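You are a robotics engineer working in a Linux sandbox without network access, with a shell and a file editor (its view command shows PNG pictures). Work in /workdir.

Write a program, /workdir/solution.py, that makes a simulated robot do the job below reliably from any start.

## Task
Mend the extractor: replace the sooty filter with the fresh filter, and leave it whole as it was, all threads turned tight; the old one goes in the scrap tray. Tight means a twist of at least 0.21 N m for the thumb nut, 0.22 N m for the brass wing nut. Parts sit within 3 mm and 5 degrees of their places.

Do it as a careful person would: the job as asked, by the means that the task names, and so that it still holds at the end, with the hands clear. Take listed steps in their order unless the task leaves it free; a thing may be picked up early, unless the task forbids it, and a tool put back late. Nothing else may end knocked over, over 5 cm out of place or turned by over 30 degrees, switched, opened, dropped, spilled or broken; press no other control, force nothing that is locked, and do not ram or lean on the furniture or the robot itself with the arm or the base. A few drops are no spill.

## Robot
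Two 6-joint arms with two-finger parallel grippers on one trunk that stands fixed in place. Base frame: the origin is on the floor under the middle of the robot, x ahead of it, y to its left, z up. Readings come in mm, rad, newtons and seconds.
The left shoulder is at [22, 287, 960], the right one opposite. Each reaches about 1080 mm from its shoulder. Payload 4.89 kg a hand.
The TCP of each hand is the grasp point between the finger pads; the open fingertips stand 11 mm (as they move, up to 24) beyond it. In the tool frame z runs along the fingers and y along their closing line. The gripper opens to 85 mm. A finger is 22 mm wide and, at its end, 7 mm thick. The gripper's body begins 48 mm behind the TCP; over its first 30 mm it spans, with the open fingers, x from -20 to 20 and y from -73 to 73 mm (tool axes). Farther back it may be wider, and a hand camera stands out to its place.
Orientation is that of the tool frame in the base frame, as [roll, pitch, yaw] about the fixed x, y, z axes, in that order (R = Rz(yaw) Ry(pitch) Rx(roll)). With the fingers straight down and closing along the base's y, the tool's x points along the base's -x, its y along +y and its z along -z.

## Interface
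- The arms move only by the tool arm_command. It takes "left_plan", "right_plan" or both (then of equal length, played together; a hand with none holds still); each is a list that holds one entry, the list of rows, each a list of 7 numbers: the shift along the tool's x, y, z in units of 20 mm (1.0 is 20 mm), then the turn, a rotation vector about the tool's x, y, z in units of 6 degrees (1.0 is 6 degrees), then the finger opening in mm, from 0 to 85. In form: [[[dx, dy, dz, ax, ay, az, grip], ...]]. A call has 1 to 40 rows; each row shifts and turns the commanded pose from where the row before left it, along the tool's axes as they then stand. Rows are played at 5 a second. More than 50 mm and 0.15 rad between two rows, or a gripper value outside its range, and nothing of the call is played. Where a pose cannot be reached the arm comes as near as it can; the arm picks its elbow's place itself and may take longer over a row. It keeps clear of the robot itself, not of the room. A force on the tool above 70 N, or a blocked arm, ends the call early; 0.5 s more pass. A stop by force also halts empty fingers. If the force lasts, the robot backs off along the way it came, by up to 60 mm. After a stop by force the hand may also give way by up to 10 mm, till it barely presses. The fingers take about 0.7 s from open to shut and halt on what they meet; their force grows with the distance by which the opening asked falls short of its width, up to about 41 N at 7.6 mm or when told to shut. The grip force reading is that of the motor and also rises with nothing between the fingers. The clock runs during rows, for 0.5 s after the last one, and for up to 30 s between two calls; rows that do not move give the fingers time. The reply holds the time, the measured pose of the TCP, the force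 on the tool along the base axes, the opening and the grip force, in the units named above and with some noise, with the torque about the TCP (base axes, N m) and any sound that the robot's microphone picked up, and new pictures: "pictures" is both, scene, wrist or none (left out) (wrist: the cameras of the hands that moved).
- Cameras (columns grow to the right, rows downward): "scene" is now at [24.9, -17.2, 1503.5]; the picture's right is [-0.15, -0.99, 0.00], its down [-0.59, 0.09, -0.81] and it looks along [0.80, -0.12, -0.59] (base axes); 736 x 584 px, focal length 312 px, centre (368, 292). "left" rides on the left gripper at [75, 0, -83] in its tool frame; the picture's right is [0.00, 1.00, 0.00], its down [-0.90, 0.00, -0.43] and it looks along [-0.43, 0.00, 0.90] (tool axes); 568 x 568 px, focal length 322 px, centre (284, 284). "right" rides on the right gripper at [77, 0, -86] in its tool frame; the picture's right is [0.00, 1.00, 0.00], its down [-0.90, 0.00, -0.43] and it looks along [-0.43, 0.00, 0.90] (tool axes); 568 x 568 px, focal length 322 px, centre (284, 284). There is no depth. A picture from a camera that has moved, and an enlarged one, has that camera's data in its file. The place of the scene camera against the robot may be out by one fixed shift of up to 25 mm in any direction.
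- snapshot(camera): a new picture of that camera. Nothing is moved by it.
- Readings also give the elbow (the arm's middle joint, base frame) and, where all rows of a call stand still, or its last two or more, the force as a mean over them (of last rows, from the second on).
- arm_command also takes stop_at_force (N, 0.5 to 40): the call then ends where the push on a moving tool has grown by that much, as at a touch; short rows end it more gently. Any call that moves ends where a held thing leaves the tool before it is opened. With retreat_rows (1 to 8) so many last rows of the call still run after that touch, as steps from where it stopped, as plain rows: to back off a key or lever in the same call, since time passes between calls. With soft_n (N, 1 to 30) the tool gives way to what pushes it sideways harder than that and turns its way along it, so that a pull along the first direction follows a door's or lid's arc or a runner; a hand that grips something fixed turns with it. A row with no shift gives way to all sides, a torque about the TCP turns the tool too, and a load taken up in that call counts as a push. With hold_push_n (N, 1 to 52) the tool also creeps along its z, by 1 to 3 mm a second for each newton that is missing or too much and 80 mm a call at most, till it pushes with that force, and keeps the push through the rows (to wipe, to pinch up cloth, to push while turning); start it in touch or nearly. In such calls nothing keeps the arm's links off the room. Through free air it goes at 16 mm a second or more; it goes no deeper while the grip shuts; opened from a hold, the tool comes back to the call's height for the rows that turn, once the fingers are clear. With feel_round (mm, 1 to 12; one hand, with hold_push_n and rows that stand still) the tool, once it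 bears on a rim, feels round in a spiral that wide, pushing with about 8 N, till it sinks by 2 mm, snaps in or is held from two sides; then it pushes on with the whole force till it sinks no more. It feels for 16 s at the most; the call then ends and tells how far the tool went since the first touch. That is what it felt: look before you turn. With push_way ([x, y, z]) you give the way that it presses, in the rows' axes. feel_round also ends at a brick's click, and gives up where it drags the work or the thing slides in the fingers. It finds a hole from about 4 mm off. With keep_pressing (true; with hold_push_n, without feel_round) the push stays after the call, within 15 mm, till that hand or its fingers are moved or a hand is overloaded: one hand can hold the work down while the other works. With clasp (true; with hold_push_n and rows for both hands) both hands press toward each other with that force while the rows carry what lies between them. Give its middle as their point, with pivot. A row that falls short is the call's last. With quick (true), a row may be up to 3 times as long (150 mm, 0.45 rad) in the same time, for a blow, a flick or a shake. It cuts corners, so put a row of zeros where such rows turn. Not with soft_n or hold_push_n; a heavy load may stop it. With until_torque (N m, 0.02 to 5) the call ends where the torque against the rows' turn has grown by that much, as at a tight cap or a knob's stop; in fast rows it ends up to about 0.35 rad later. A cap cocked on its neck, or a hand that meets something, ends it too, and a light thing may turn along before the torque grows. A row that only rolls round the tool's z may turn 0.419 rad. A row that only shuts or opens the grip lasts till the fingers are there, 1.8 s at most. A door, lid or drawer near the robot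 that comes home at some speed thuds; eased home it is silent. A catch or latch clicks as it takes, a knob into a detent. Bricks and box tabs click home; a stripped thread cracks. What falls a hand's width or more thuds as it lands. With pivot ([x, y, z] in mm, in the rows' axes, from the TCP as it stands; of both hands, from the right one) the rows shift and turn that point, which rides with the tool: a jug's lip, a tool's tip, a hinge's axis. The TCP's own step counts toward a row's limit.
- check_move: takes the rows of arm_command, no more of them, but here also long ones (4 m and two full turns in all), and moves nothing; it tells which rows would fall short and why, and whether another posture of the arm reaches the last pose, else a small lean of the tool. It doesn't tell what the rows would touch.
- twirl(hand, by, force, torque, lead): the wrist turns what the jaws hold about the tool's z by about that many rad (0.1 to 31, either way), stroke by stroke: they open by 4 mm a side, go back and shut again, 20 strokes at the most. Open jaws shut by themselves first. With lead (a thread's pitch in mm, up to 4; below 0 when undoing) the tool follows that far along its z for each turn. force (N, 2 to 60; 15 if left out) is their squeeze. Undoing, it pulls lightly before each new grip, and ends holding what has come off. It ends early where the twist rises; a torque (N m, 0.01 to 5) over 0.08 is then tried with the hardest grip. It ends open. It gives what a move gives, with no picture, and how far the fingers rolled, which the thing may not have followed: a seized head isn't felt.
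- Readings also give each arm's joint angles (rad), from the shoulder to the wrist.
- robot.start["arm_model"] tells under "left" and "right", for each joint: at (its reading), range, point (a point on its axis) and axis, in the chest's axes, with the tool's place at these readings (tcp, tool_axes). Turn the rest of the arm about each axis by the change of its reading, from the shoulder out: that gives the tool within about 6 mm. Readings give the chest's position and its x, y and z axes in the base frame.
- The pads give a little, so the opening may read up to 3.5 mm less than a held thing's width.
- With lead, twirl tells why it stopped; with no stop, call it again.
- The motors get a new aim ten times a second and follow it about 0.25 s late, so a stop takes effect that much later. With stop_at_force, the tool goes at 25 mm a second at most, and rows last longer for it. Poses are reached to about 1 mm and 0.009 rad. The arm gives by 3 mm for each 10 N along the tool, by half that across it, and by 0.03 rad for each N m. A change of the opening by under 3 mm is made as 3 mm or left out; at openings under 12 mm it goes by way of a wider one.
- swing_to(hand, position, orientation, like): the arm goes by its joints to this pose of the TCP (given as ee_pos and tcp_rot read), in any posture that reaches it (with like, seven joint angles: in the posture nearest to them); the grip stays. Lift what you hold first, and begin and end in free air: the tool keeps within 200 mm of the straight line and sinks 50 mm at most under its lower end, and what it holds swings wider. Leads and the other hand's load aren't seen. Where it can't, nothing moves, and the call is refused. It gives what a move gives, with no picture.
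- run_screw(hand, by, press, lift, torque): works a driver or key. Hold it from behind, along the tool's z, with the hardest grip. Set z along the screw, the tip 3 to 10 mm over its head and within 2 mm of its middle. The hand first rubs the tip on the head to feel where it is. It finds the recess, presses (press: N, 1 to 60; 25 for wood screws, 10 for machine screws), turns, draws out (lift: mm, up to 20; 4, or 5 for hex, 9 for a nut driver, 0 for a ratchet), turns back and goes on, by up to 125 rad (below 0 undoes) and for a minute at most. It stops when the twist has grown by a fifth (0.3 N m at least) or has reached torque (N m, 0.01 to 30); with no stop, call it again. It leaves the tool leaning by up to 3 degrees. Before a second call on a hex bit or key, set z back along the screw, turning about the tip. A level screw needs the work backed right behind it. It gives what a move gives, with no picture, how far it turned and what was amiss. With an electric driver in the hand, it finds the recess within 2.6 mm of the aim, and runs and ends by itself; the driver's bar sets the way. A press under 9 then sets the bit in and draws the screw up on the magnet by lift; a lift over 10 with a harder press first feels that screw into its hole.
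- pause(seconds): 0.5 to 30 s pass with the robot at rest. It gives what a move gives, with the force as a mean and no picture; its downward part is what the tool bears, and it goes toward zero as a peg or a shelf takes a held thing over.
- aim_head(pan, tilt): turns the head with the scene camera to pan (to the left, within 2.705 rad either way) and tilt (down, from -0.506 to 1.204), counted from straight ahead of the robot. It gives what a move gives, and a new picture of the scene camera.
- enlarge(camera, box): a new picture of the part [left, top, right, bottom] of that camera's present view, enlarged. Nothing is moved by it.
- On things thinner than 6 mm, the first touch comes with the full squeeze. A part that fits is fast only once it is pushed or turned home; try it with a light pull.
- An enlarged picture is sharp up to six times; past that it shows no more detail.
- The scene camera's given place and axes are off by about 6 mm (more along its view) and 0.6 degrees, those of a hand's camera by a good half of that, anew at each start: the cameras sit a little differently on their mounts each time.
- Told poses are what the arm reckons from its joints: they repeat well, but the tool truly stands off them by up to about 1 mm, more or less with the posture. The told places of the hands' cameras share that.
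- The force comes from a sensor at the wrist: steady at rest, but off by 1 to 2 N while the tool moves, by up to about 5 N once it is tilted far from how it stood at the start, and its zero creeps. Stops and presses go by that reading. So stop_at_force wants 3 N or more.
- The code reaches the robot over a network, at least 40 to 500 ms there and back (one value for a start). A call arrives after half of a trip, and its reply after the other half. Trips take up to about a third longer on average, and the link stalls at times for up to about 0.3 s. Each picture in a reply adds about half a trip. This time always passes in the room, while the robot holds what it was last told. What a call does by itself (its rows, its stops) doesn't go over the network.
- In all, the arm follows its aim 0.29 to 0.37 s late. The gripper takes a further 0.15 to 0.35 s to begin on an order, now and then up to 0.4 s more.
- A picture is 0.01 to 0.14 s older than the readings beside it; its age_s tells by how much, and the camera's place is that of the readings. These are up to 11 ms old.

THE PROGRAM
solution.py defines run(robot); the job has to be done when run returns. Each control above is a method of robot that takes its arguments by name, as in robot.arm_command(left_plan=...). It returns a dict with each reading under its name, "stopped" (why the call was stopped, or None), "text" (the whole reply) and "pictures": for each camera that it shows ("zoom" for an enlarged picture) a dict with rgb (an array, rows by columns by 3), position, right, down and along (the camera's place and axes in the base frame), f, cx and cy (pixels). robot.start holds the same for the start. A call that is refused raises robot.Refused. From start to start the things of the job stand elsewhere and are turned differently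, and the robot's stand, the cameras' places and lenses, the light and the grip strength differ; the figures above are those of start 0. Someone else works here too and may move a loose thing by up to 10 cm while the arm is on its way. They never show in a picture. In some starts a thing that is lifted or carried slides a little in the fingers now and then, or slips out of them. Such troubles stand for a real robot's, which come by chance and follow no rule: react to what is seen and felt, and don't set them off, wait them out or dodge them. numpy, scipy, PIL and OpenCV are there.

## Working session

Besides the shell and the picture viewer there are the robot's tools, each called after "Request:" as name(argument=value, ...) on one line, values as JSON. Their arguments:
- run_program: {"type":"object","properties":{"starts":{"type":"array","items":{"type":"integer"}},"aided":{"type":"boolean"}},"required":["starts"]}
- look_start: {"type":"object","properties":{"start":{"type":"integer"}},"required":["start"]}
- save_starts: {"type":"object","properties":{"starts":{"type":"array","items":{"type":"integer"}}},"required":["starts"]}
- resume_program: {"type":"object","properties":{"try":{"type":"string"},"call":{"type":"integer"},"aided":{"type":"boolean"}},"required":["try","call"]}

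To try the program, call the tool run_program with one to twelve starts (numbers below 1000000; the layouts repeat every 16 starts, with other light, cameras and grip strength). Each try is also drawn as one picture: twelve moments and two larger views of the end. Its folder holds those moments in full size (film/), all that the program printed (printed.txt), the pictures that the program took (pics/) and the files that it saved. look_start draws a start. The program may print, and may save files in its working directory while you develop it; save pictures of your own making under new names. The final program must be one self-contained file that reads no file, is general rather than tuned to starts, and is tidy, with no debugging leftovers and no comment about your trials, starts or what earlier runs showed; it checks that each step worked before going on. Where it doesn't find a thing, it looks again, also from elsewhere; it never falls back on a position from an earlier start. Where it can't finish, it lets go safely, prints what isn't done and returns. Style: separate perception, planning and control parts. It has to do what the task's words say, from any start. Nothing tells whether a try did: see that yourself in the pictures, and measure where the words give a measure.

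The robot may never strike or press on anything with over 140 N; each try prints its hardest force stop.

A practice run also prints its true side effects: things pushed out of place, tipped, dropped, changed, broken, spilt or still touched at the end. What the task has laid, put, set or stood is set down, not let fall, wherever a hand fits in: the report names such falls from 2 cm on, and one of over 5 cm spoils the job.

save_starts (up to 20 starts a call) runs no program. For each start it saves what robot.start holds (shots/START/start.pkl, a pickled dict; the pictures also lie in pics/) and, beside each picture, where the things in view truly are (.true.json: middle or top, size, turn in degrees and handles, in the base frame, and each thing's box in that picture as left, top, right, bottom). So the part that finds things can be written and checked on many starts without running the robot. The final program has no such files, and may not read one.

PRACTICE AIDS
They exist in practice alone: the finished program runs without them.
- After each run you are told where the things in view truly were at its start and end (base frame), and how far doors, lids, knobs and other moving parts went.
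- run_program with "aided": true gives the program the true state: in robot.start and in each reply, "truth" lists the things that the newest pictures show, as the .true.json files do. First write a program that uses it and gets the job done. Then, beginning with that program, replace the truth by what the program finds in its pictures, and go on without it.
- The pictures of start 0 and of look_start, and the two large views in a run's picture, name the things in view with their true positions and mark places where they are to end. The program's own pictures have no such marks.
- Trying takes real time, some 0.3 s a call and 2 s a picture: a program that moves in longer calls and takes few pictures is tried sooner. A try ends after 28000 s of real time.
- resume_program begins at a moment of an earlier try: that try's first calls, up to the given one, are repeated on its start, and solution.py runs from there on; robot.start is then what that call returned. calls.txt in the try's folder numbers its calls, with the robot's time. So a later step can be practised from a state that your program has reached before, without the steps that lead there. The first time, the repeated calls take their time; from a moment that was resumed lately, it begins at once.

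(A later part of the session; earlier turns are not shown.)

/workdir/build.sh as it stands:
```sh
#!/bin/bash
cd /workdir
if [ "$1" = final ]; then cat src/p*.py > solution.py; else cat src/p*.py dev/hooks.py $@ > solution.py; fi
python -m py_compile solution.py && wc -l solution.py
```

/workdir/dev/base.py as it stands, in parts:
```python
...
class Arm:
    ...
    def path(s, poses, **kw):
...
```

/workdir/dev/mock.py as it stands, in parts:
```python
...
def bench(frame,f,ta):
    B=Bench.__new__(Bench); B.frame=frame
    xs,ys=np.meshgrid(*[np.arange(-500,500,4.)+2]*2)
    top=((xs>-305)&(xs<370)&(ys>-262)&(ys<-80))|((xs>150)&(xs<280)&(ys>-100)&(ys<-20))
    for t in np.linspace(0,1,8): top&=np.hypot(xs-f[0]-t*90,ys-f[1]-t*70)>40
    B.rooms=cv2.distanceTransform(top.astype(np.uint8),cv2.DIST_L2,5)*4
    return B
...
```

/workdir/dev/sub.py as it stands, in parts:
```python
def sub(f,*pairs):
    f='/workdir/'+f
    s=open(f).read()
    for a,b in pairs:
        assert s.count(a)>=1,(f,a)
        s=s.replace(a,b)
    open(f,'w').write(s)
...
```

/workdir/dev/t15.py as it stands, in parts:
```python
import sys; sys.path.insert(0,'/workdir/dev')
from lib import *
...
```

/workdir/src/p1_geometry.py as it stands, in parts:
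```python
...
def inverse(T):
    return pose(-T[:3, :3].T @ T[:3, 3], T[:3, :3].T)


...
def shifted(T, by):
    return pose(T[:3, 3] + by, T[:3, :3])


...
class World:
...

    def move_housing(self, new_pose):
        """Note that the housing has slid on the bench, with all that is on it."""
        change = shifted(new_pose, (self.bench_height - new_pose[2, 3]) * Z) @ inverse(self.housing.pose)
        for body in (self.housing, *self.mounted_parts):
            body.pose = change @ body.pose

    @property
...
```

```bash
cd /workdir; cat src/p5_job.py; cat dev/hooks.py
```

```text
# =============================================================================
# The job
# =============================================================================

USUAL_WORK_PLACE = np.array([680.0, 0.0, 900.0])
ATTEMPTS = 6


class Job:
    def __init__(self, robot):
        self.hands = Hands(robot)
        self.world = None
        self.reserved = []
        self.troubles = (Trouble, robot.Refused)

    def find_extractor(self):
        """Roughly, with the head camera."""
        scene = self.hands.scene
        for count, angle in enumerate(np.array([0, 0, 35, -35, 70, -70]) * DEG):
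            guess = upright(turn(Z, angle) @ USUAL_WORK_PLACE)
            if count:
                scene.aim(place_of(guess))
            found = hunt(scene, Body(CLOSED_EXTRACTOR, guess), [], 400, 50)
            if found is not None:
                faces_robot = found[:2, 1] @ found[:2, 3] > 0
                return found if faces_robot else found @ upright((0, 0, 0), np.pi)
        raise Trouble('the extractor is nowhere to be seen')

    def measure_extractor(self, arm):
        """Closely, with a hand's camera, which is calibrated on the way."""
        world = self.world
        extractor = Body(CLOSED_EXTRACTOR, world.housing.pose)
        for tool in viewpoints(world, arm.side, extractor.middle, 350)[:4]:
            self.hands.travel(arm, tool, 85)
            found = hunt(arm.camera, extractor, [], 60, 20) if arm.camera.calibrate() else None
            if found is not None:
                return world.move_housing(found)
        raise Trouble(f'the {arm.side} camera does not show the extractor')

    def survey(self):
        hands = self.hands
        for arm in hands.arms.values():
            arm.move(home(arm.side))
        rough = self.find_extractor()
        world = self.world = hands.world = World(rough)
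        for arm in hands.arms.values():
            self.measure_extractor(arm)
            hands.rest(arm)
        frame = world.housing.pose
        hands.scene.shift = hands.scene.shift + place_of(frame) - place_of(rough)
        world.bench = Bench(hands.scene.view(place_of(frame), 480), frame)
        tray, world.new_filter.pose = Body(TRAY, frame), frame
        for body, name in ((tray, 'scrap tray'), (world.new_filter, 'fresh filter')):
            found = hunt(hands.scene, body, world.things(), 420)
            body.pose = hands.find(body, hands.arms['left'], 420, name) if found is None else found
            world.tray = tray
        world.new_filter.state = 'loose'
        self.reserved = [Body(COWL, parking_goals(world, world.cowl).poses[0])]

    def get(self, part, goals):
        """Have a part in a hand that can take it to one of the goals; if none can, move it to a better place first."""
        hands, world = self.hands, self.world
        arm = hands.holder_of(part) or (hands.turn_nut(part, 1) if part.state == 'screwed' else hands.pick(part, goals))
        if arm and plan_placing(world, arm.side, part, arm.load.pose, goals())[1] is not None:
            return arm
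        elsewhere = partial(parking_goals, world, part, [*self.reserved, Body(part.shape, part.pose)])
        arm = arm or hands.pick(part, elsewhere)
        if arm:
            hands.set_down(arm, elsewhere)
        raise Trouble(f'no hand could take the {part.name} straight to its place')

    def park(self, part):
        """Take a part off the extractor and set it on the bench."""
        if part is self.world.cowl:
            self.reserved = []
        if part.state != 'loose':
            goals = partial(parking_goals, self.world, part, self.reserved)
            self.hands.set_down(self.get(part, goals), goals)

    def scrap(self, part):
        if part.state != 'loose' or not self.world.is_in_tray(part):
            goals = partial(tray_goals, self.world)
            self.hands.set_down(self.get(part, goals), goals, self.world.tray)

    def fit(self, part):
        if part.state in ('loose', 'held'):
            self.hands.put_on(self.get(part, partial(seat_goals, self.world, part)))

    def tighten(self, nut):
        self.hands.turn_nut(nut, -1)
        print(f'The {nut.name} is tight: it bore {nut.twist:.2f} N m.')

    def plan_steps(self):
        world = self.world
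        steps = [(self.park, part) for part in (*world.wing_nuts, world.cowl, world.thumb_nut, world.lid)]
        steps.append((self.scrap, world.old_filter))
        for part in (world.new_filter, world.lid, world.thumb_nut, world.cowl, *world.wing_nuts[::-1]):
            steps += [(self.fit, part)] + ([(self.tighten, part)] if part.kind.tight else [])
        return steps

    def insist(self, step, part):
        """Do a step; after trouble put things in order and try it again."""
        for attempt in range(1, ATTEMPTS + 1):
            try:
                if attempt > 1:
                    self.hands.recover()
                return step(part)
            except self.troubles as trouble:
                if attempt == ATTEMPTS:
                    raise
                print(f'Trying again: {trouble}.')

    def leave(self):
        """Set down what is still held, and take both hands away."""
        hands = self.hands
        for arm in hands.arms.values():
            with suppress(*self.troubles):
                if arm.part:
                    hands.set_down(arm, partial(parking_goals, self.world, arm.part))
                elif arm.opening == 0:
                    hands.open_and_leave(arm)
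            with suppress(*self.troubles):
                hands.rest(arm)

    def do(self):
        steps = None
        try:
            self.survey()
            steps = self.plan_steps()
            while steps:
                self.insist(*steps[0])
                steps.pop(0)
            print('The filter is replaced and the extractor is closed.')
        except self.troubles as trouble:
            left = ', '.join(f'{step.__name__} the {part.name}' for step, part in steps) if steps else 'the whole job'
            print(f'Stopped: {trouble}. Not done: {left}.')
        if self.world:
            self.leave()


def run(robot):
    Job(robot).do()


# ---- development hooks (not part of the final program) ----
import time as _time, pickle as _pickle, traceback as _tb, sys as _sys
np.set_printoptions(precision=1, suppress=True, linewidth=200)
_S = dict(clock=0, truth=[], calls=0, pics=0, t0=_time.time())
_NAMES = {id(HOUSING): ('extractor housing', 95.5), id(CLOSED_EXTRACTOR): ('intake cowl', 162), id(COWL): ('intake cowl', 86), id(FILTER): ('filter', 42.5),
          id(LID): ('filter lid', 8), id(THUMB_NUT): ('thumb nut', 9), id(WING_NUT): ('brass wing nut', 10.5), id(TRAY): ('scrap tray', 15)}
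_LOG = open('log.txt', 'w')
def _log(*a): print('%6.1f #%d' % (_S['clock'], _S['calls']), *a, file=_LOG, flush=True)
_print = print
def print(*a, **k):
    _print(*a, **k)
    if 'file' not in k: _log('>>>', *a)
def _d(T): return '%s y%.0f t%.0f' % (T[:3, 3].round(1), yaw_of(T) / DEG, tilt_of(T) / DEG)
def _t(T): return '%s h%.0f l%.0f' % (T[:3, 3].round(1), head_of(T) / DEG % 360, np.degrees(np.arcsin(-T[2, 0])))
def _err(shape, T):
    if id(shape) not in _NAMES: return ''
    name, h = _NAMES[id(shape)]
    c = apply(T, (0, 0, h))
    os_ = [o for o in _S['truth'] if o['name'].endswith(name) and 'centre' in o]
    if not os_: return 'no truth'
    o = min(os_, key=lambda o: np.linalg.norm(o['centre'] - c))
    return 'ERR %s yaw %.0f truetilt %s' % (c - o['centre'], 0 if shape.is_round else wrap(yaw_of(T) - o['yaw'] * DEG, np.pi) / DEG, o['tilt'])
class _Robot:
    def __init__(s, r): s.r = r; s.start = r.start; s.Refused = r.Refused
    def __getattr__(s, name):
        f = getattr(s.r, name)
        def g(**k):
            rep = f(**k); _S['calls'] += 1; _S['clock'] = rep.get('clock', _S['clock'])
            if rep.get('pictures'):
                _S['pics'] += 1
                t = rep.get('truth', []); _S['truth'] = t['things'] if isinstance(t, dict) else t
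            for l in rep['text'].split('\n'):
                if 'heard' in l or 'short' in l: _log('   !!', l[:150])
            if rep.get('stopped') and not ('stop_at_force' in k or 'until_torque' in k) or 'left the tool' in str(rep.get('stopped')): _log('   !! stopped', rep['stopped'][:150])
            return rep
        return g
_search = search
def search(shape, guesses, view, radius, doubt, others=()):
    r = _search(shape, guesses, view, radius, doubt, others)
    caller = (_sys._getframe(1).f_code.co_name + '<' + _sys._getframe(2).f_code.co_name).replace('<genexpr><look_at_load', 'load')
    line_ = '%s %s p%d sup %.2f %s %s' % (caller, _NAMES.get(id(shape), ('pads',))[0], _S['pics'], r.support, _d(r.pose), _err(shape, r.pose))
    if 'wings' in caller: _S['wing'] = 'p%d sup %.2f y%.0f z%.1f %s' % (_S['pics'], r.support, yaw_of(r.pose) / DEG, r.pose[2, 3], _err(shape, r.pose))
    elif '<' not in caller.split('<',1)[1] and not _sys._getframe(1).f_locals.get('rough') is None or not caller.startswith('hunt'): _log('  ', line_)
    _S.setdefault('fits', []).append(dict(call=_S['calls'], caller=caller, name=_NAMES.get(id(shape), ('pads',))[0], camera=view.camera, hand=None if view.hand is None else view.hand.pose, guesses=guesses, pose=r.pose, support=r.support,
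                                          others=[(_NAMES.get(id(o.shape), ('?',))[0], o.pose) for o in others], truth=_S['truth'], radius=radius, doubt=doubt, width=_S.get('width')))
    return r
def _wrap(cls, name, before=None, after=None):
    f = getattr(cls, name)
    def g(*a, **k):
        if before: before(*a, **k)
        r = f(*a, **k)
        if after: after(r, *a, **k)
        return r
    setattr(cls, name, g)
_wrap(Camera, 'view', lambda s, *a: _S.update(width=s.arm.width if s.arm else None))
_wrap(Hands, 'travel', None, lambda r, s, arm, T, *a: _log('travel', arm.side, _t(T), 'off %.1f' % gap_between(arm.pose, T)))
_wrap(Arm, 'lower', None, lambda r, s, T, *a: _log('lower -> %.1f' % r, 'lat', (s.pose - T)[:2, 3], 'w', s.width))
_wrap(Arm, 'feel_in', lambda s, *a: _S.update(p=s.pose), lambda r, s, *a: _log('FEEL moved', (s.pose - _S['p'])[:3, 3], 'w', s.width))
def _step(s, step, p):
    _log('===', step.__name__, p.name, 'real %.0f' % (_time.time() - _S['t0']))
_wrap(Job, 'insist', _step)
def _dump(s):
    w = s.world; _S['dumps'] = _S.get('dumps', 0) + 1
    _pickle.dump(dict(housing=w.housing.pose, tray=w.tray.pose, rooms=w.bench.rooms, frame=w.bench.frame, parts=[(p.pose, p.state, p.raised, p.twist) for p in w.parts],
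        arms={k: (a.pose, a.opening, a.last_opening, a.part and a.part.name, a.load and a.load.pose, a.camera.mount, a.camera.shift) for k, a in s.arms.items()}, scene=(s.scene.mount, s.scene.shift)), open('state_%d.pkl' % _S['calls'], 'wb'))
_wrap(Job, 'insist', lambda s, *a: _dump(s.hands))
_wrap(Hands, 'recover', _dump)
_wrap(Turner, '__init__', lambda s, w, arm, nut, W: _log('window', W.side, 'start %.0f W %.0f' % (W.start / DEG, W.width / DEG), _t(arm.pose)))
_wrap(Turner, 'stroke', None, lambda r, s, *a: _log('  stroke h%.1f a%.0f w%.1f' % (s.nut.raised, s.angle / DEG, s.arm.width), 'RES' * int(s.resists), 'F', s.effort()[0], 'tw %.2f' % s.effort()[1], 'piv', s.pivot, 'st', s.stalls, _S.pop('wing', '')))
_wrap(Turner, 'nip', lambda s, *a: _S.update(nips=[]), lambda r, s, *a: _log('    nips', *_S.pop('nips'), '-> %.2f' % s.nut.twist))
_wrap(Turner, 'swing', None, lambda r, s, *a, **k: _S['nips'].append('%.0f:%.0f' % (s.angle / DEG, 100 * s.effort()[1])) if 'nips' in _S else None)
_wrap(Turner, 'comes_off', None, lambda r, s: _log('  pull', r))
_run = run
def run(robot):
    try: _run(_Robot(robot))
    except Exception: _tb.print_exc(file=_sys.stdout)
    _pickle.dump(_S.get('fits'), open('fits.pkl', 'wb'))
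    print('END real %.0f pics %d' % (_time.time() - _S['t0'], _S['pics']))
```

```bash
cd /workdir; cat dev/sub.py; cat dev/show.sh; cat dev/mock.py; ls runs | tail -30; grep -h "stopped" runs/03*/log.txt | sed 's/.*stopped//' | cut -c1-140 | sed 's/[0-9.]\+/N/g' | sort | uniq -c | sort -rn | head
```

```text
def sub(f,*pairs):
    f='/workdir/'+f
    s=open(f).read()
    for a,b in pairs:
        assert s.count(a)>=1,(f,a)
        s=s.replace(a,b)
    open(f,'w').write(s)
def between(f,a,b,new):
    f='/workdir/'+f
    s=open(f).read(); i=s.index(a); j=s.index(b,i) if b else len(s)
    open(f,'w').write(s[:i]+new+s[j:])
#!/bin/bash
# show.sh run from to [width]
awk -v a=$2 -v b=$3 '$1>=a && $1<=b' /workdir/runs/$1/log.txt | sed 's/ truetilt 0//; s/look_at<//; s/brass //; s/ t0 / /; s/look_at_load<//; s/  */ /g; s/\[ /[/g; s/ yaw -\?0$//' | cut -c1-${4:-170}
import lib
from lib import *
import time, sys
C={0:(698,-38),5:(698,-38),6:(698,-38),8:(698,-38),12:(698,-38),1:(698,33),15:(698,33),2:(627,33),9:(627,33),3:(769,33),4:(769,33),11:(769,33),7:(769,104),10:(663,-2),13:(627,-38),14:(733,68)}
F=[(37,-163),(75,-154),(62,-204),(166,-104),(64,-190),(-47,-177),(73,-153),(87,-125),(176,-196),(182,10),(-1,-124),(186,-88),(198,-7),(178,-78),(205,66),(20,-163)]
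out=[]
def tl(T): return 'h%.0f l%.0f'%(head_of(T)/DEG%360,np.degrees(np.arcsin(-T[2,0])))
def init(s,robot,side):
    s.side=side; s.opening=s.last_opening=85; s.part=s.load=None; s.pose=s.aim=home(side); s.width=85; s.camera=type('c',(),{'arm':s})()
def play(s,poses,opening=None,**k):
    s.opening=s.opening if opening is None else opening; s.last_opening=s.opening or s.last_opening
    bad=~np.isfinite(postures(s.side,np.array(poses),0.1)[0])
    if bad.any(): out.append('[UNREACH %s]'%sys._getframe(1).f_code.co_name)
    s.pose=s.aim=poses[-1]; s.width=s.opening or cur[0].kind.width
Arm.__init__=init; Arm.play=play
def lower(s,tool,catch,depth):
    h=0 if depth==7 else s.part.kind.lead
    s.play([shifted(tool,h*Z)]); return h
Arm.lower=lower
lib.look_at=lambda cam,body,others,radius=10: body.pose
lib.look_at_load=lambda cam,load: load.pose
Camera.__init__=lambda s,*a: None
def undo(s):
    s.nut.pose=shifted(s.nut.pose,7.5*Z); s.nut.raised=7.5; s.angle=s.window.width
    s.expected_yaw=s.window.start+s.angle+10*DEG
    s.arm.play([s.tool(s.angle)],0); s.comes_off(); out.append('U(%s W%.0f %s)'%(s.arm.side[0],s.window.width/DEG,tl(s.arm.pose).split()[1]))
def do_up(s):
    s.nut.pose=shifted(s.nut.pose,-7.5*Z); s.nut.raised=0; s.angle=s.window.width*float(sys.argv[2]) if len(sys.argv)>2 else s.window.width
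    y=yaw_of(s.nut.pose)
    s.arm.play([s.tool(s.angle)],0); out.append('T(%s W%.0f %s a%.0f hold%.0f)'%(s.arm.side[0],s.window.width/DEG,tl(s.arm.pose).split()[1],s.window.wing_angle(y)/DEG,min(map(s.window.hold,y-SEATING))/DEG))
Turner.undo=undo; Turner.do_up=do_up
cur=[None]
_rel=Hands.release
def rel(s,arm,state,T):
    out.append('%s %s %s'%(arm.side[0],tl(arm.pose),apply(inverse(s.world.housing.pose),place_of(T))[:2].round().astype(int) if state=='loose' else '')); _rel(s,arm,state,T)
Hands.release=rel
lib.print=lambda *a: out.append('<<%s>>'%a[0]) if 'tight' not in a[0] and 'replaced' not in a[0] else None
def bench(frame,f,ta):
    B=Bench.__new__(Bench); B.frame=frame
    xs,ys=np.meshgrid(*[np.arange(-500,500,4.)+2]*2)
    top=((xs>-305)&(xs<370)&(ys>-262)&(ys<-80))|((xs>150)&(xs<280)&(ys>-100)&(ys<-20))
    for t in np.linspace(0,1,8): top&=np.hypot(xs-f[0]-t*90,ys-f[1]-t*70)>40
    B.rooms=cv2.distanceTransform(top.astype(np.uint8),cv2.DIST_L2,5)*4
    return B
def run_one(L,f=None):
    out.clear(); t=time.time()
    job=Job(type('r',(),{'Refused':KeyError})())
    def survey():
        w=job.world=job.hands.world=World(upright((*C[L],900),-45*DEG)); fr=w.housing.pose
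        w.tray=Body(TRAY,fr@pose((-182 if L==5 else -215,0,0))); w.bench=bench(fr,F[L],0)
        w.new_filter.pose=fr@pose((*(f or F[L]),0)); w.new_filter.state='loose'
        job.reserved=[Body(COWL,parking_goals(w,w.cowl).poses[0])]
    job.survey=survey
    ins=job.insist
    def insist(step,part):
        cur[0]=part; out.append('|'+step.__name__[0]+':'+part.name[:3]); ins(step,part)
    job.insist=insist
    job.do()
    print(L,C[L],' '.join(out),'%.0fs'%(time.time()-t),flush=True)
if __name__=='__main__':
    for L in eval(sys.argv[1]): run_one(L)
026_start106
026_start108
026_start109
026_start110
026_start111
027_start0
028_start0
029_start0
029_start2
030_start0
030_start13
030_start3
030_start7
031_start13
032_start13
033_start13
034_start1
034_start10
034_start11
034_start14
034_start2
034_start3
034_start4
034_start7
035_start1
035_start11
035_start19
035_start30
035_start4
035_start7
     16  in row N (left hand): it sank and bears again, or is held from two sides; the commanded pose is now the measured one
     12  in row N (right hand): it sank and bears again, or is held from two sides; the commanded pose is now the measured one
      4  in row N (right hand): the held thing left the tool; the commanded pose is now the measured one
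      1  in row N (left hand): the held thing left the tool; the commanded pose is now the measured one
```

```bash
cd /workdir; ls runs/035_start7; head -c 600 runs/035_start7/calls.txt; echo; grep -rhoi "stopped[^|]\{0,140\}" runs/0[0-2]*/printed.txt runs/03*/calls.txt 2>/dev/null | sed 's/[0-9.]\+/N/g' | cut -c1-130 | sort | uniq -c | sort -rn | head -20
```

```text
calls.txt
film
film.png
fits.pkl
log.txt
pics
printed.txt
solution.py
state_188.pkl
state_19.pkl
state_280.pkl
state_296.pkl
state_347.pkl
state_363.pkl
state_380.pkl
state_397.pkl
state_419.pkl
state_438.pkl
state_517.pkl
state_535.pkl
state_555.pkl
state_658.pkl
state_676.pkl
1 2.1 s arm_command
2 5.5 s arm_command
3 5.6 s enlarge
4 7.2 s enlarge
5 12.1 s arm_command
6 12.2 s enlarge
7 12.7 s enlarge
8 14.0 s enlarge
9 18.8 s arm_command
10 23.6 s arm_command
11 23.7 s enlarge
12 24.2 s enlarge
13 25.8 s enlarge
14 31.2 s arm_command
15 31.2 s enlarge
16 31.4 s enlarge
17 33.2 s enlarge
18 33.6 s enlarge
19 37.0 s enlarge
20 43.6 s arm_command
21 43.7 s enlarge
22 45.5 s arm_command
23 47.9 s arm_command
24 48.0 s enlarge
25 49.5 s arm_command
26 49.6 s enlarge
27 51.1 s arm_command
28 53.9 s arm_command
29 55.4 s arm_command
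30 55.4 s enlarge
31 57.1 s arm_command
     19 stopped in row N (left hand): the force on the tool changed by as much as was asked; the commanded pose now lies on the row's line
      4 stopped in row N (left hand): it sank and bears again, or is held from two sides; the commanded pose is now the measured one N]
      4 stopped in row N (left hand): it sank and bears again, or is held from two sides; the commanded pose is now the measured one 
      2 stopped in row N (left hand): the held thing left the tool; the commanded pose is now the measured one
      2 stopped in row N (left hand): the force on the tool passed its limit at N N (the readings are from after the stop); the commanded 
      1 stopped: it has come off its thread and is still held
      1 stopped'][N:N],LNw())
      1 stopped in row N (right hand): the force on the tool changed by as much as was asked; the commanded pose now lies on the row's lin
      1 stopped in row N (left hand): the torque grew by the amount asked; the commanded pose is now the measured one
```

```bash
cd /workdir; cat > /tmp/e.py <<'EOF'
import sys; sys.path.insert(0,'/workdir/dev')
from sub import *
sub('src/p1_geometry.py',
('''    def move_housing(self, new_pose):
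        """Note that the housing has slid on the bench, with all that is on it."""
        change = shifted(new_pose, (self.bench_height - new_pose[2, 3]) * Z) @ inverse(self.housing.pose)
        for body in (self.housing, *self.mounted_parts):
            body.pose = change @ body.pose
''','''    def place_housing(self, new_pose):
        """Note where the housing is, with all that is on it."""
        change = new_pose @ inverse(self.housing.pose)
        for body in (self.housing, *self.mounted_parts):
            body.pose = change @ body.pose

    def move_housing(self, new_pose):
        """Note that the housing has slid on the bench."""
        self.place_housing(shifted(new_pose, (self.bench_height - new_pose[2, 3]) * Z))
'''))
sub('src/p5_job.py',('return world.move_housing(found)','return world.place_housing(found)'))
EOF
python /tmp/e.py; ./build.sh; cd dev; OMP_NUM_THREADS=1 timeout 500 python mock.py "[3,7,1]"
```

```text
1737 solution.py
3 (769, 33) |p:rig U(r W58 l-63) r h125 l-63 [  60 -200] |p:lef U(l W114 l15) l h155 l15 [  20 -140] |p:cow l h165 l30 [-160 -180] |p:thu U(l W180 l8) l h155 l8 [ -20 -200] |p:lid r h180 l15 [ 280 -180] |s:soo l h165 l15 [-215    0] |f:fre r h210 l22  |f:lid r h210 l15  |f:thu r h210 l15  |t:thu T(l W180 l8 a156 hold51) |f:cow l h150 l30  |f:lef l h163 l15  |t:lef T(l W114 l15 a107 hold34) |f:rig r h108 l-30  |t:rig T(r W58 l-63 a82 hold3) 28s
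7 (769, 104) |p:rig U(r W56 l-63) r h95 l-63 [ 220 -200] |p:lef U(l W114 l15) l h155 l15 [   0 -200] |p:cow l h165 l22 [-180 -180] |p:thu U(l W180 l-0) l h155 l-0 [ -20 -140] |p:lid r h180 l30 [ 300 -140] |s:soo l h180 l15 [-215    0] |f:fre l h165 l8  |f:lid r h210 l22  |f:thu l h165 l8  |t:thu T(l W180 l-0 a1 hold26) |f:cow l h165 l22  |f:lef l h168 l15  |t:lef T(l W114 l15 a102 hold39) |f:rig r h103 l-42  |t:rig T(r W56 l-63 a85 hold-2) 18s
1 (698, 33) |p:rig U(r W92 l15) r h185 l15 [ 220 -180] |p:lef U(l W114 l15) l h155 l15 [ -40 -140] |p:cow l h165 l22 [-200 -180] |p:thu U(l W180 l-0) l h155 l-0 [ -40 -200] |p:lid r h180 l8 [ 320 -200] |s:soo l h165 l8 [-215    0] |f:fre l h165 l8  |f:lid r h210 l8  |f:thu l h165 l-0  |t:thu T(l W180 l-0 a160 hold47) |f:cow l h150 l15  |f:lef l h163 l15  |t:lef T(l W114 l15 a107 hold34) |f:rig r h323 l15  |t:rig T(r W92 l15 a105 hold14) 22s
```

Request:
run_program(starts=[1,11,19,4,23,46,0,13], aided=true)

```text
start 1: the program ran to its end; ended at 294 s after 136 calls; force stops 0; side effects: fume wing1 is still touched; picture: runs/036_start1/film.png
truly, at the start (base frame, mm): fresh filter middle [642.0, -129.0, 942.0], turned -119.0 degrees; intake cowl middle [698.0, 33.0, 1062.0], turned -45.0 degrees; brass wing nut middle [639.0, 92.0, 990.0], turned -45.0 degrees; brass wing nut middle [757.0, -26.0, 990.0], turned -45.0 degrees; fume scrap top [546.0, 185.0, 904.0], turned -45.0 degrees; scrap tray middle [546.0, 185.0, 915.0], turned -45.0 degrees; extractor housing middle [698.0, 33.0, 995.0], turned -45.0 degrees
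truly, at the end (base frame, mm): fresh filter middle [642.0, -129.0, 942.0], turned -119.0 degrees; intake cowl middle [698.0, 33.0, 1062.0], turned -45.0 degrees; brass wing nut middle [639.0, 92.0, 990.0], turned -45.0 degrees; brass wing nut middle [715.0, -263.0, 954.0], turned -164.0 degrees; fume scrap top [546.0, 185.0, 904.0], turned -45.0 degrees; blue plug middle [812.0, -392.0, 907.0], turned 45.0 degrees; red plug middle [854.0, -364.0, 907.0], turned 45.0 degrees; green plug middle [882.0, -321.0, 907.0], turned 45.0 degrees; yellow plug middle [918.0, -286.0, 907.0], turned 45.0 degrees; left workbench drawer middle [719.0, -89.0, 778.0], slid to 0.0 (shut 0.0, open 415.0); extractor housing middle [698.0, 33.0, 995.0], turned -45.0 degrees; green lead middle [1016.0, -455.0, 903.0]
truly, parts that move: left workbench drawer slides from 0 (shut) to 415 (open) mm: 0 at the start, 0 to 0 on the way, 0 at the end
Traceback (most recent call last):
  File "solution.py", line 1734, in run
    try: _run(_Robot(robot))
         ~~~~^^^^^^^^^^^^^^^
  File "solution.py", line 1657, in run
    Job(robot).do()
    ~~~~~~~~~~~~~^^
  File "solution.py", line 1646, in do
    self.insist(*steps[0])
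    ~~~~~~~~~~~^^^^^^^^^^^
  File "solution.py", line 1710, in g
    r = f(*a, **k)
  File "solution.py", line 1710, in g
    r = f(*a, **k)
  File "solution.py", line 1622, in insist
    return step(part)
  File "solution.py", line 1593, in park
    self.hands.set_down(self.get(part, goals), goals)
    ~~~~~~~~~~~~~~~~~~~^^^^^^^^^^^^^^^^^^^^^^^^^^^^^^
  File "solution.py", line 1444, in set_down
    goal, above = self.hover(arm, goals, target), arm.pose
                  ~~~~~~~~~~^^^^^^^^^^^^^^^^^^^^
  File "solution.py", line 1421, in hover
    if not self.check_load(arm):
           ~~~~~~~~~~~~~~~^^^^^
  File "solution.py", line 1404, in check_load
    seen = look_at_load(arm.camera, arm.load)
  File "solution.py", line 697, in look_at_load
    as_taken, moved = (search(load.shape, guesses, view, 6, doubt) for guesses in ([tool @ load.pose], slid))
    ^^^^^^^^^^^^^^^
  File "solution.py", line 697, in <genexpr>
    as_taken, moved = (search(load.shape, guesses, view, 6, doubt) for guesses in ([tool @ load.pose], slid))
                       ~~~~~~^^^^^^^^^^^^^^^^^^^^^^^^^^^^^^^^^^^^^
  File "solution.py", line 1702, in search
    elif '<' not in caller.split('<',1)[1] and not _sys._getframe(1).f_locals.get('rough') is None or not caller.startswith('hunt'): _log('  ', line_)
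                    ~~~~~~~~~~~~~~~~~~~^^^
IndexError: list index out of range
END real 242 pics 43

start 11: the program ran to its end; ended at 504 s after 186 calls; force stops 0; side effects: fume wing1 is still touched; picture: runs/036_start11/film.png
truly, at the start (base frame, mm): fresh filter middle [838.0, -161.0, 942.0], turned -118.0 degrees; intake cowl middle [769.0, 33.0, 1062.0], turned -45.0 degrees; brass wing nut middle [710.0, 92.0, 990.0], turned -45.0 degrees; brass wing nut middle [827.0, -25.0, 990.0], turned -45.0 degrees; fume scrap top [617.0, 185.0, 904.0], turned -45.0 degrees; scrap tray middle [617.0, 185.0, 915.0], turned -45.0 degrees
truly, at the end (base frame, mm): fresh filter middle [838.0, -161.0, 942.0], turned -118.0 degrees; intake cowl middle [769.0, 32.0, 1062.0], turned -46.0 degrees; brass wing nut middle [710.0, 91.0, 990.0], turned -45.0 degrees; brass wing nut middle [700.0, -177.0, 955.0], turned 106.0 degrees; fume scrap top [617.0, 185.0, 904.0], turned -45.0 degrees; left workbench drawer middle [789.0, -89.0, 778.0], slid to 0.0 (shut 0.0, open 415.0); extractor housing middle [769.0, 32.0, 995.0], turned -46.0 degrees; blue plug middle [882.0, -392.0, 907.0], turned 45.0 degrees; red plug middle [925.0, -364.0, 907.0], turned 45.0 degrees; yellow plug middle [989.0, -286.0, 907.0], turned 45.0 degrees; scrap tray middle [617.0, 185.0, 915.0], turned -45.0 degrees
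truly, parts that move: left workbench drawer slides from 0 (shut) to 415 (open) mm: 0 at the start, 0 to 0 on the way, 0 at the end
Traceback (most recent call last):
  File "solution.py", line 1734, in run
    try: _run(_Robot(robot))
         ~~~~^^^^^^^^^^^^^^^
  File "solution.py", line 1657, in run
    Job(robot).do()
    ~~~~~~~~~~~~~^^
  File "solution.py", line 1646, in do
    self.insist(*steps[0])
    ~~~~~~~~~~~^^^^^^^^^^^
  File "solution.py", line 1710, in g
    r = f(*a, **k)
  File "solution.py", line 1710, in g
    r = f(*a, **k)
  File "solution.py", line 1622, in insist
    return step(part)
  File "solution.py", line 1593, in park
    self.hands.set_down(self.get(part, goals), goals)
    ~~~~~~~~~~~~~~~~~~~^^^^^^^^^^^^^^^^^^^^^^^^^^^^^^
  File "solution.py", line 1444, in set_down
    goal, above = self.hover(arm, goals, target), arm.pose
                  ~~~~~~~~~~^^^^^^^^^^^^^^^^^^^^
  File "solution.py", line 1421, in hover
    if not self.check_load(arm):
           ~~~~~~~~~~~~~~~^^^^^
  File "solution.py", line 1404, in check_load
    seen = look_at_load(arm.camera, arm.load)
  File "solution.py", line 697, in look_at_load
    as_taken, moved = (search(load.shape, guesses, view, 6, doubt) for guesses in ([tool @ load.pose], slid))
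    ^^^^^^^^^^^^^^^
  File "solution.py", line 697, in <genexpr>
    as_taken, moved = (search(load.shape, guesses, view, 6, doubt) for guesses in ([tool @ load.pose], slid))
                       ~~~~~~^^^^^^^^^^^^^^^^^^^^^^^^^^^^^^^^^^^^^
  File "solution.py", line 1702, in search
    elif '<' not in caller.split('<',1)[1] and not _sys._getframe(1).f_locals.get('rough') is None or not caller.startswith('hunt'): _log('  ', line_)
                    ~~~~~~~~~~~~~~~~~~~^^^
IndexError: list index out of range
END real 383 pics 55

start 19: the program ran to its end; ended at 518 s after 186 calls; force stops 0; side effects: fume wing1 is still touched; picture: runs/036_start19/film.png
truly, at the start (base frame, mm): fresh filter middle [813.0, -158.0, 942.0], turned -70.0 degrees; intake cowl middle [769.0, 33.0, 1062.0], turned -45.0 degrees; brass wing nut middle [710.0, 92.0, 990.0], turned -45.0 degrees; brass wing nut middle [827.0, -25.0, 990.0], turned -45.0 degrees; fume scrap top [617.0, 185.0, 904.0], turned -45.0 degrees
truly, at the end (base frame, mm): fresh filter middle [813.0, -158.0, 942.0], turned -70.0 degrees; intake cowl middle [768.0, 32.0, 1062.0], turned -46.0 degrees; brass wing nut middle [710.0, 92.0, 990.0], turned -46.0 degrees; brass wing nut middle [673.0, -152.0, 955.0], turned 107.0 degrees; fume scrap top [617.0, 185.0, 904.0], turned -45.0 degrees; extractor housing middle [768.0, 32.0, 995.0], turned -46.0 degrees; left workbench drawer middle [789.0, -89.0, 778.0], slid to 0.0 (shut 0.0, open 415.0); blue plug middle [882.0, -392.0, 907.0], turned 45.0 degrees; scrap tray middle [617.0, 185.0, 915.0], turned -45.0 degrees
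truly, parts that move: left workbench drawer slides from 0 (shut) to 415 (open) mm: 0 at the start, 0 to 0 on the way, 0 at the end
Traceback (most recent call last):
  File "solution.py", line 1734, in run
    try: _run(_Robot(robot))
         ~~~~^^^^^^^^^^^^^^^
  File "solution.py", line 1657, in run
    Job(robot).do()
    ~~~~~~~~~~~~~^^
  File "solution.py", line 1646, in do
    self.insist(*steps[0])
    ~~~~~~~~~~~^^^^^^^^^^^
  File "solution.py", line 1710, in g
    r = f(*a, **k)
  File "solution.py", line 1710, in g
    r = f(*a, **k)
  File "solution.py", line 1622, in insist
    return step(part)
  File "solution.py", line 1593, in park
    self.hands.set_down(self.get(part, goals), goals)
    ~~~~~~~~~~~~~~~~~~~^^^^^^^^^^^^^^^^^^^^^^^^^^^^^^
  File "solution.py", line 1444, in set_down
    goal, above = self.hover(arm, goals, target), arm.pose
                  ~~~~~~~~~~^^^^^^^^^^^^^^^^^^^^
  File "solution.py", line 1421, in hover
    if not self.check_load(arm):
           ~~~~~~~~~~~~~~~^^^^^
  File "solution.py", line 1404, in check_load
    seen = look_at_load(arm.camera, arm.load)
  File "solution.py", line 697, in look_at_load
    as_taken, moved = (search(load.shape, guesses, view, 6, doubt) for guesses in ([tool @ load.pose], slid))
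    ^^^^^^^^^^^^^^^
  File "solution.py", line 697, in <genexpr>
    as_taken, moved = (search(load.shape, guesses, view, 6, doubt) for guesses in ([tool @ load.pose], slid))
                       ~~~~~~^^^^^^^^^^^^^^^^^^^^^^^^^^^^^^^^^^^^^
  File "solution.py", line 1702, in search
    elif '<' not in caller.split('<',1)[1] and not _sys._getframe(1).f_locals.get('rough') is None or not caller.startswith('hunt'): _log('  ', line_)
                    ~~~~~~~~~~~~~~~~~~~^^^
IndexError: list index out of range
END real 388 pics 55

start 4: the program ran to its end; ended at 473 s after 186 calls; force stops 0; side effects: fume wing1 is still touched; picture: runs/036_start4/film.png
truly, at the start (base frame, mm): fresh filter middle [680.0, -147.0, 942.0], turned 133.0 degrees; intake cowl middle [769.0, 33.0, 1062.0], turned -45.0 degrees; brass wing nut middle [710.0, 92.0, 990.0], turned -45.0 degrees; brass wing nut middle [827.0, -26.0, 990.0], turned -45.0 degrees; fume scrap top [617.0, 185.0, 904.0], turned -45.0 degrees
truly, at the end (base frame, mm): fresh filter middle [680.0, -147.0, 942.0], turned 133.0 degrees; intake cowl middle [769.0, 33.0, 1062.0], turned -45.0 degrees; brass wing nut middle [710.0, 91.0, 990.0], turned -45.0 degrees; brass wing nut middle [828.0, -276.0, 956.0], turned 77.0 degrees; fume scrap top [617.0, 185.0, 904.0], turned -45.0 degrees; blue plug middle [882.0, -392.0, 907.0], turned 45.0 degrees; green plug middle [953.0, -321.0, 907.0], turned 45.0 degrees; yellow plug middle [988.0, -286.0, 907.0], turned 45.0 degrees; left workbench drawer middle [789.0, -89.0, 778.0], slid to 0.0 (shut 0.0, open 415.0); yellow lead middle [1122.0, -419.0, 903.0]; extractor housing middle [769.0, 33.0, 995.0], turned -45.0 degrees
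truly, parts that move: left workbench drawer slides from 0 (shut) to 415 (open) mm: 0 at the start, 0 to 0 on the way, 0 at the end
Traceback (most recent call last):
  File "solution.py", line 1734, in run
    try: _run(_Robot(robot))
         ~~~~^^^^^^^^^^^^^^^
  File "solution.py", line 1657, in run
    Job(robot).do()
    ~~~~~~~~~~~~~^^
  File "solution.py", line 1646, in do
    self.insist(*steps[0])
    ~~~~~~~~~~~^^^^^^^^^^^
  File "solution.py", line 1710, in g
    r = f(*a, **k)
  File "solution.py", line 1710, in g
    r = f(*a, **k)
  File "solution.py", line 1622, in insist
    return step(part)
  File "solution.py", line 1593, in park
    self.hands.set_down(self.get(part, goals), goals)
    ~~~~~~~~~~~~~~~~~~~^^^^^^^^^^^^^^^^^^^^^^^^^^^^^^
  File "solution.py", line 1444, in set_down
    goal, above = self.hover(arm, goals, target), arm.pose
                  ~~~~~~~~~~^^^^^^^^^^^^^^^^^^^^
  File "solution.py", line 1421, in hover
    if not self.check_load(arm):
           ~~~~~~~~~~~~~~~^^^^^
  File "solution.py", line 1404, in check_load
    seen = look_at_load(arm.camera, arm.load)
  File "solution.py", line 697, in look_at_load
    as_taken, moved = (search(load.shape, guesses, view, 6, doubt) for guesses in ([tool @ load.pose], slid))
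    ^^^^^^^^^^^^^^^
  File "solution.py", line 697, in <genexpr>
    as_taken, moved = (search(load.shape, guesses, view, 6, doubt) for guesses in ([tool @ load.pose], slid))
                       ~~~~~~^^^^^^^^^^^^^^^^^^^^^^^^^^^^^^^^^^^^^
  File "solution.py", line 1702, in search
    elif '<' not in caller.split('<',1)[1] and not _sys._getframe(1).f_locals.get('rough') is None or not caller.startswith('hunt'): _log('  ', line_)
                    ~~~~~~~~~~~~~~~~~~~^^^
IndexError: list index out of range
END real 366 pics 55

start 23: the program ran to its end; ended at 527 s after 198 calls; force stops 0; side effects: fume wing1 is still touched; picture: runs/036_start23/film.png
truly, at the start (base frame, mm): fresh filter middle [742.0, -46.0, 942.0], turned -119.0 degrees; intake cowl middle [769.0, 104.0, 1062.0], turned -45.0 degrees; brass wing nut middle [710.0, 162.0, 990.0], turned -45.0 degrees; brass wing nut middle [827.0, 45.0, 990.0], turned -45.0 degrees; fume scrap top [617.0, 256.0, 904.0], turned -45.0 degrees; scrap tray middle [617.0, 256.0, 915.0], turned -45.0 degrees
truly, at the end (base frame, mm): fresh filter middle [742.0, -46.0, 942.0], turned -119.0 degrees; intake cowl middle [769.0, 103.0, 1062.0], turned -46.0 degrees; brass wing nut middle [711.0, 162.0, 990.0], turned -46.0 degrees; brass wing nut middle [844.0, -163.0, 955.0], turned 77.0 degrees; fume scrap top [617.0, 256.0, 904.0], turned -45.0 degrees; blue plug middle [882.0, -321.0, 907.0], turned 45.0 degrees; left workbench drawer middle [789.0, -18.0, 778.0], slid to 0.0 (shut 0.0, open 415.0); extractor housing middle [769.0, 103.0, 995.0], turned -46.0 degrees; ear defenders middle [1039.0, 191.0, 941.0], turned 45.0 degrees
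truly, parts that move: left workbench drawer slides from 0 (shut) to 415 (open) mm: 0 at the start, 0 to 0 on the way, 0 at the end
Traceback (most recent call last):
  File "solution.py", line 1734, in run
    try: _run(_Robot(robot))
         ~~~~^^^^^^^^^^^^^^^
  File "solution.py", line 1657, in run
    Job(robot).do()
    ~~~~~~~~~~~~~^^
  File "solution.py", line 1646, in do
    self.insist(*steps[0])
    ~~~~~~~~~~~^^^^^^^^^^^
  File "solution.py", line 1710, in g
    r = f(*a, **k)
  File "solution.py", line 1710, in g
    r = f(*a, **k)
  File "solution.py", line 1622, in insist
    return step(part)
  File "solution.py", line 1593, in park
    self.hands.set_down(self.get(part, goals), goals)
    ~~~~~~~~~~~~~~~~~~~^^^^^^^^^^^^^^^^^^^^^^^^^^^^^^
  File "solution.py", line 1444, in set_down
    goal, above = self.hover(arm, goals, target), arm.pose
                  ~~~~~~~~~~^^^^^^^^^^^^^^^^^^^^
  File "solution.py", line 1421, in hover
    if not self.check_load(arm):
           ~~~~~~~~~~~~~~~^^^^^
  File "solution.py", line 1404, in check_load
    seen = look_at_load(arm.camera, arm.load)
  File "solution.py", line 697, in look_at_load
    as_taken, moved = (search(load.shape, guesses, view, 6, doubt) for guesses in ([tool @ load.pose], slid))
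    ^^^^^^^^^^^^^^^
  File "solution.py", line 697, in <genexpr>
    as_taken, moved = (search(load.shape, guesses, view, 6, doubt) for guesses in ([tool @ load.pose], slid))
                       ~~~~~~^^^^^^^^^^^^^^^^^^^^^^^^^^^^^^^^^^^^^
  File "solution.py", line 1702, in search
    elif '<' not in caller.split('<',1)[1] and not _sys._getframe(1).f_locals.get('rough') is None or not caller.startswith('hunt'): _log('  ', line_)
                    ~~~~~~~~~~~~~~~~~~~^^^
IndexError: list index out of range
END real 402 pics 58

start 46: the program ran to its end; ended at 461 s after 176 calls; force stops 0; side effects: fume wing1 is still touched; picture: runs/036_start46/film.png
truly, at the start (base frame, mm): fresh filter middle [925.0, -30.0, 942.0], turned 23.0 degrees; intake cowl middle [733.0, 69.0, 1062.0], turned -45.0 degrees; brass wing nut middle [675.0, 127.0, 990.0], turned -45.0 degrees; brass wing nut middle [792.0, 10.0, 990.0], turned -45.0 degrees; fume scrap top [581.0, 221.0, 904.0], turned -45.0 degrees; scrap tray middle [581.0, 221.0, 915.0], turned -45.0 degrees; leaflet middle [821.0, 361.0, 1020.0], turned -45.0 degrees; extractor housing middle [733.0, 69.0, 995.0], turned -45.0 degrees
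truly, at the end (base frame, mm): fresh filter middle [925.0, -30.0, 942.0], turned 23.0 degrees; intake cowl middle [733.0, 67.0, 1062.0], turned -46.0 degrees; brass wing nut middle [675.0, 127.0, 990.0], turned -46.0 degrees; brass wing nut middle [467.0, 83.0, 955.0], turned -14.0 degrees; fume scrap top [581.0, 221.0, 904.0], turned -45.0 degrees; scrap tray middle [581.0, 221.0, 915.0], turned -45.0 degrees; extractor housing middle [733.0, 67.0, 995.0], turned -46.0 degrees; left workbench drawer middle [754.0, -53.0, 778.0], slid to 0.0 (shut 0.0, open 415.0); leaflet middle [821.0, 361.0, 1020.0], turned -45.0 degrees
truly, parts that move: left workbench drawer slides from 0 (shut) to 415 (open) mm: 0 at the start, 0 to 0 on the way, 0 at the end
Traceback (most recent call last):
  File "solution.py", line 1734, in run
    try: _run(_Robot(robot))
         ~~~~^^^^^^^^^^^^^^^
  File "solution.py", line 1657, in run
    Job(robot).do()
    ~~~~~~~~~~~~~^^
  File "solution.py", line 1646, in do
    self.insist(*steps[0])
    ~~~~~~~~~~~^^^^^^^^^^^
  File "solution.py", line 1710, in g
    r = f(*a, **k)
  File "solution.py", line 1710, in g
    r = f(*a, **k)
  File "solution.py", line 1622, in insist
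    return step(part)
  File "solution.py", line 1593, in park
    self.hands.set_down(self.get(part, goals), goals)
    ~~~~~~~~~~~~~~~~~~~^^^^^^^^^^^^^^^^^^^^^^^^^^^^^^
  File "solution.py", line 1444, in set_down
    goal, above = self.hover(arm, goals, target), arm.pose
                  ~~~~~~~~~~^^^^^^^^^^^^^^^^^^^^
  File "solution.py", line 1421, in hover
    if not self.check_load(arm):
           ~~~~~~~~~~~~~~~^^^^^
  File "solution.py", line 1404, in check_load
    seen = look_at_load(arm.camera, arm.load)
  File "solution.py", line 697, in look_at_load
    as_taken, moved = (search(load.shape, guesses, view, 6, doubt) for guesses in ([tool @ load.pose], slid))
    ^^^^^^^^^^^^^^^
  File "solution.py", line 697, in <genexpr>
    as_taken, moved = (search(load.shape, guesses, view, 6, doubt) for guesses in ([tool @ load.pose], slid))
                       ~~~~~~^^^^^^^^^^^^^^^^^^^^^^^^^^^^^^^^^^^^^
  File "solution.py", line 1702, in search
    elif '<' not in caller.split('<',1)[1] and not _sys._getframe(1).f_locals.get('rough') is None or not caller.startswith('hunt'): _log('  ', line_)
                    ~~~~~~~~~~~~~~~~~~~^^^
IndexError: list index out of range
END real 360 pics 53

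start 0: the program ran to its end; ended at 272 s after 124 calls; force stops 0; side effects: fume wing1 is still touched; picture: runs/036_start0/film.png
truly, at the start (base frame, mm): fresh filter middle [609.0, -179.0, 942.0], turned 86.0 degrees; intake cowl middle [698.0, -38.0, 1062.0], turned -45.0 degrees; brass wing nut middle [639.0, 21.0, 990.0], turned -45.0 degrees; brass wing nut middle [757.0, -96.0, 990.0], turned -45.0 degrees; fume scrap top [546.0, 114.0, 904.0], turned -45.0 degrees; scrap tray middle [546.0, 114.0, 915.0], turned -45.0 degrees; leaflet middle [764.0, 240.0, 1020.0], turned -47.0 degrees
truly, at the end (base frame, mm): fresh filter middle [609.0, -179.0, 942.0], turned 86.0 degrees; intake cowl middle [698.0, -38.0, 1062.0], turned -45.0 degrees; brass wing nut middle [639.0, 21.0, 990.0], turned -45.0 degrees; brass wing nut middle [501.0, -67.0, 953.0], turned -134.0 degrees; fume scrap top [546.0, 114.0, 904.0], turned -45.0 degrees; scrap tray middle [546.0, 114.0, 915.0], turned -45.0 degrees; extractor housing middle [698.0, -38.0, 995.0], turned -45.0 degrees; left workbench drawer middle [719.0, -160.0, 778.0], slid to 0.0 (shut 0.0, open 415.0); leaflet middle [764.0, 240.0, 1020.0], turned -47.0 degrees
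truly, parts that move: left workbench drawer slides from 0 (shut) to 415 (open) mm: 0 at the start, 0 to 0 on the way, 0 at the end
Traceback (most recent call last):
  File "solution.py", line 1734, in run
    try: _run(_Robot(robot))
         ~~~~^^^^^^^^^^^^^^^
  File "solution.py", line 1657, in run
    Job(robot).do()
    ~~~~~~~~~~~~~^^
  File "solution.py", line 1646, in do
    self.insist(*steps[0])
    ~~~~~~~~~~~^^^^^^^^^^^
  File "solution.py", line 1710, in g
    r = f(*a, **k)
  File "solution.py", line 1710, in g
    r = f(*a, **k)
  File "solution.py", line 1622, in insist
    return step(part)
  File "solution.py", line 1593, in park
    self.hands.set_down(self.get(part, goals), goals)
    ~~~~~~~~~~~~~~~~~~~^^^^^^^^^^^^^^^^^^^^^^^^^^^^^^
  File "solution.py", line 1444, in set_down
    goal, above = self.hover(arm, goals, target), arm.pose
                  ~~~~~~~~~~^^^^^^^^^^^^^^^^^^^^
  File "solution.py", line 1421, in hover
    if not self.check_load(arm):
           ~~~~~~~~~~~~~~~^^^^^
  File "solution.py", line 1404, in check_load
    seen = look_at_load(arm.camera, arm.load)
  File "solution.py", line 697, in look_at_load
    as_taken, moved = (search(load.shape, guesses, view, 6, doubt) for guesses in ([tool @ load.pose], slid))
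    ^^^^^^^^^^^^^^^
  File "solution.py", line 697, in <genexpr>
    as_taken, moved = (search(load.shape, guesses, view, 6, doubt) for guesses in ([tool @ load.pose], slid))
                       ~~~~~~^^^^^^^^^^^^^^^^^^^^^^^^^^^^^^^^^^^^^
  File "solution.py", line 1702, in search
    elif '<' not in caller.split('<',1)[1] and not _sys._getframe(1).f_locals.get('rough') is None or not caller.startswith('hunt'): _log('  ', line_)
                    ~~~~~~~~~~~~~~~~~~~^^^
IndexError: list index out of range
END real 231 pics 40

start 13: the program ran to its end; ended at 287 s after 104 calls; force stops 0; side effects: fume wing1 is still touched; picture: runs/036_start13/film.png
truly, at the start (base frame, mm): fresh filter middle [698.0, -219.0, 942.0], turned -15.0 degrees; intake cowl middle [627.0, -38.0, 1062.0], turned -45.0 degrees; brass wing nut middle [569.0, 21.0, 990.0], turned -45.0 degrees; brass wing nut middle [686.0, -96.0, 990.0], turned -45.0 degrees; fume scrap top [475.0, 114.0, 904.0], turned -45.0 degrees; scrap tray middle [475.0, 114.0, 915.0], turned -45.0 degrees
truly, at the end (base frame, mm): fresh filter middle [698.0, -219.0, 942.0], turned -15.0 degrees; intake cowl middle [627.0, -38.0, 1062.0], turned -45.0 degrees; brass wing nut middle [569.0, 21.0, 990.0], turned -45.0 degrees; brass wing nut middle [558.0, -250.0, 955.0], turned 15.0 degrees; fume scrap top [475.0, 114.0, 904.0], turned -45.0 degrees; extractor housing middle [627.0, -38.0, 995.0], turned -45.0 degrees; blue plug middle [741.0, -463.0, 907.0], turned 45.0 degrees; red plug middle [784.0, -435.0, 907.0], turned 45.0 degrees; green plug middle [812.0, -392.0, 907.0], turned 45.0 degrees; yellow plug middle [847.0, -357.0, 907.0], turned 45.0 degrees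; scrap tray middle [475.0, 114.0, 915.0], turned -45.0 degrees
Traceback (most recent call last):
  File "solution.py", line 1734, in run
    try: _run(_Robot(robot))
         ~~~~^^^^^^^^^^^^^^^
  File "solution.py", line 1657, in run
    Job(robot).do()
    ~~~~~~~~~~~~~^^
  File "solution.py", line 1646, in do
    self.insist(*steps[0])
    ~~~~~~~~~~~^^^^^^^^^^^
  File "solution.py", line 1710, in g
    r = f(*a, **k)
  File "solution.py", line 1710, in g
    r = f(*a, **k)
  File "solution.py", line 1622, in insist
    return step(part)
  File "solution.py", line 1593, in park
    self.hands.set_down(self.get(part, goals), goals)
    ~~~~~~~~~~~~~~~~~~~^^^^^^^^^^^^^^^^^^^^^^^^^^^^^^
  File "solution.py", line 1444, in set_down
    goal, above = self.hover(arm, goals, target), arm.pose
                  ~~~~~~~~~~^^^^^^^^^^^^^^^^^^^^
  File "solution.py", line 1421, in hover
    if not self.check_load(arm):
           ~~~~~~~~~~~~~~~^^^^^
  File "solution.py", line 1404, in check_load
    seen = look_at_load(arm.camera, arm.load)
  File "solution.py", line 697, in look_at_load
    as_taken, moved = (search(load.shape, guesses, view, 6, doubt) for guesses in ([tool @ load.pose], slid))
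    ^^^^^^^^^^^^^^^
  File "solution.py", line 697, in <genexpr>
    as_taken, moved = (search(load.shape, guesses, view, 6, doubt) for guesses in ([tool @ load.pose], slid))
                       ~~~~~~^^^^^^^^^^^^^^^^^^^^^^^^^^^^^^^^^^^^^
  File "solution.py", line 1702, in search
    elif '<' not in caller.split('<',1)[1] and not _sys._getframe(1).f_locals.get('rough') is None or not caller.startswith('hunt'): _log('  ', line_)
                    ~~~~~~~~~~~~~~~~~~~^^^
IndexError: list index out of range
END real 235 pics 35
```

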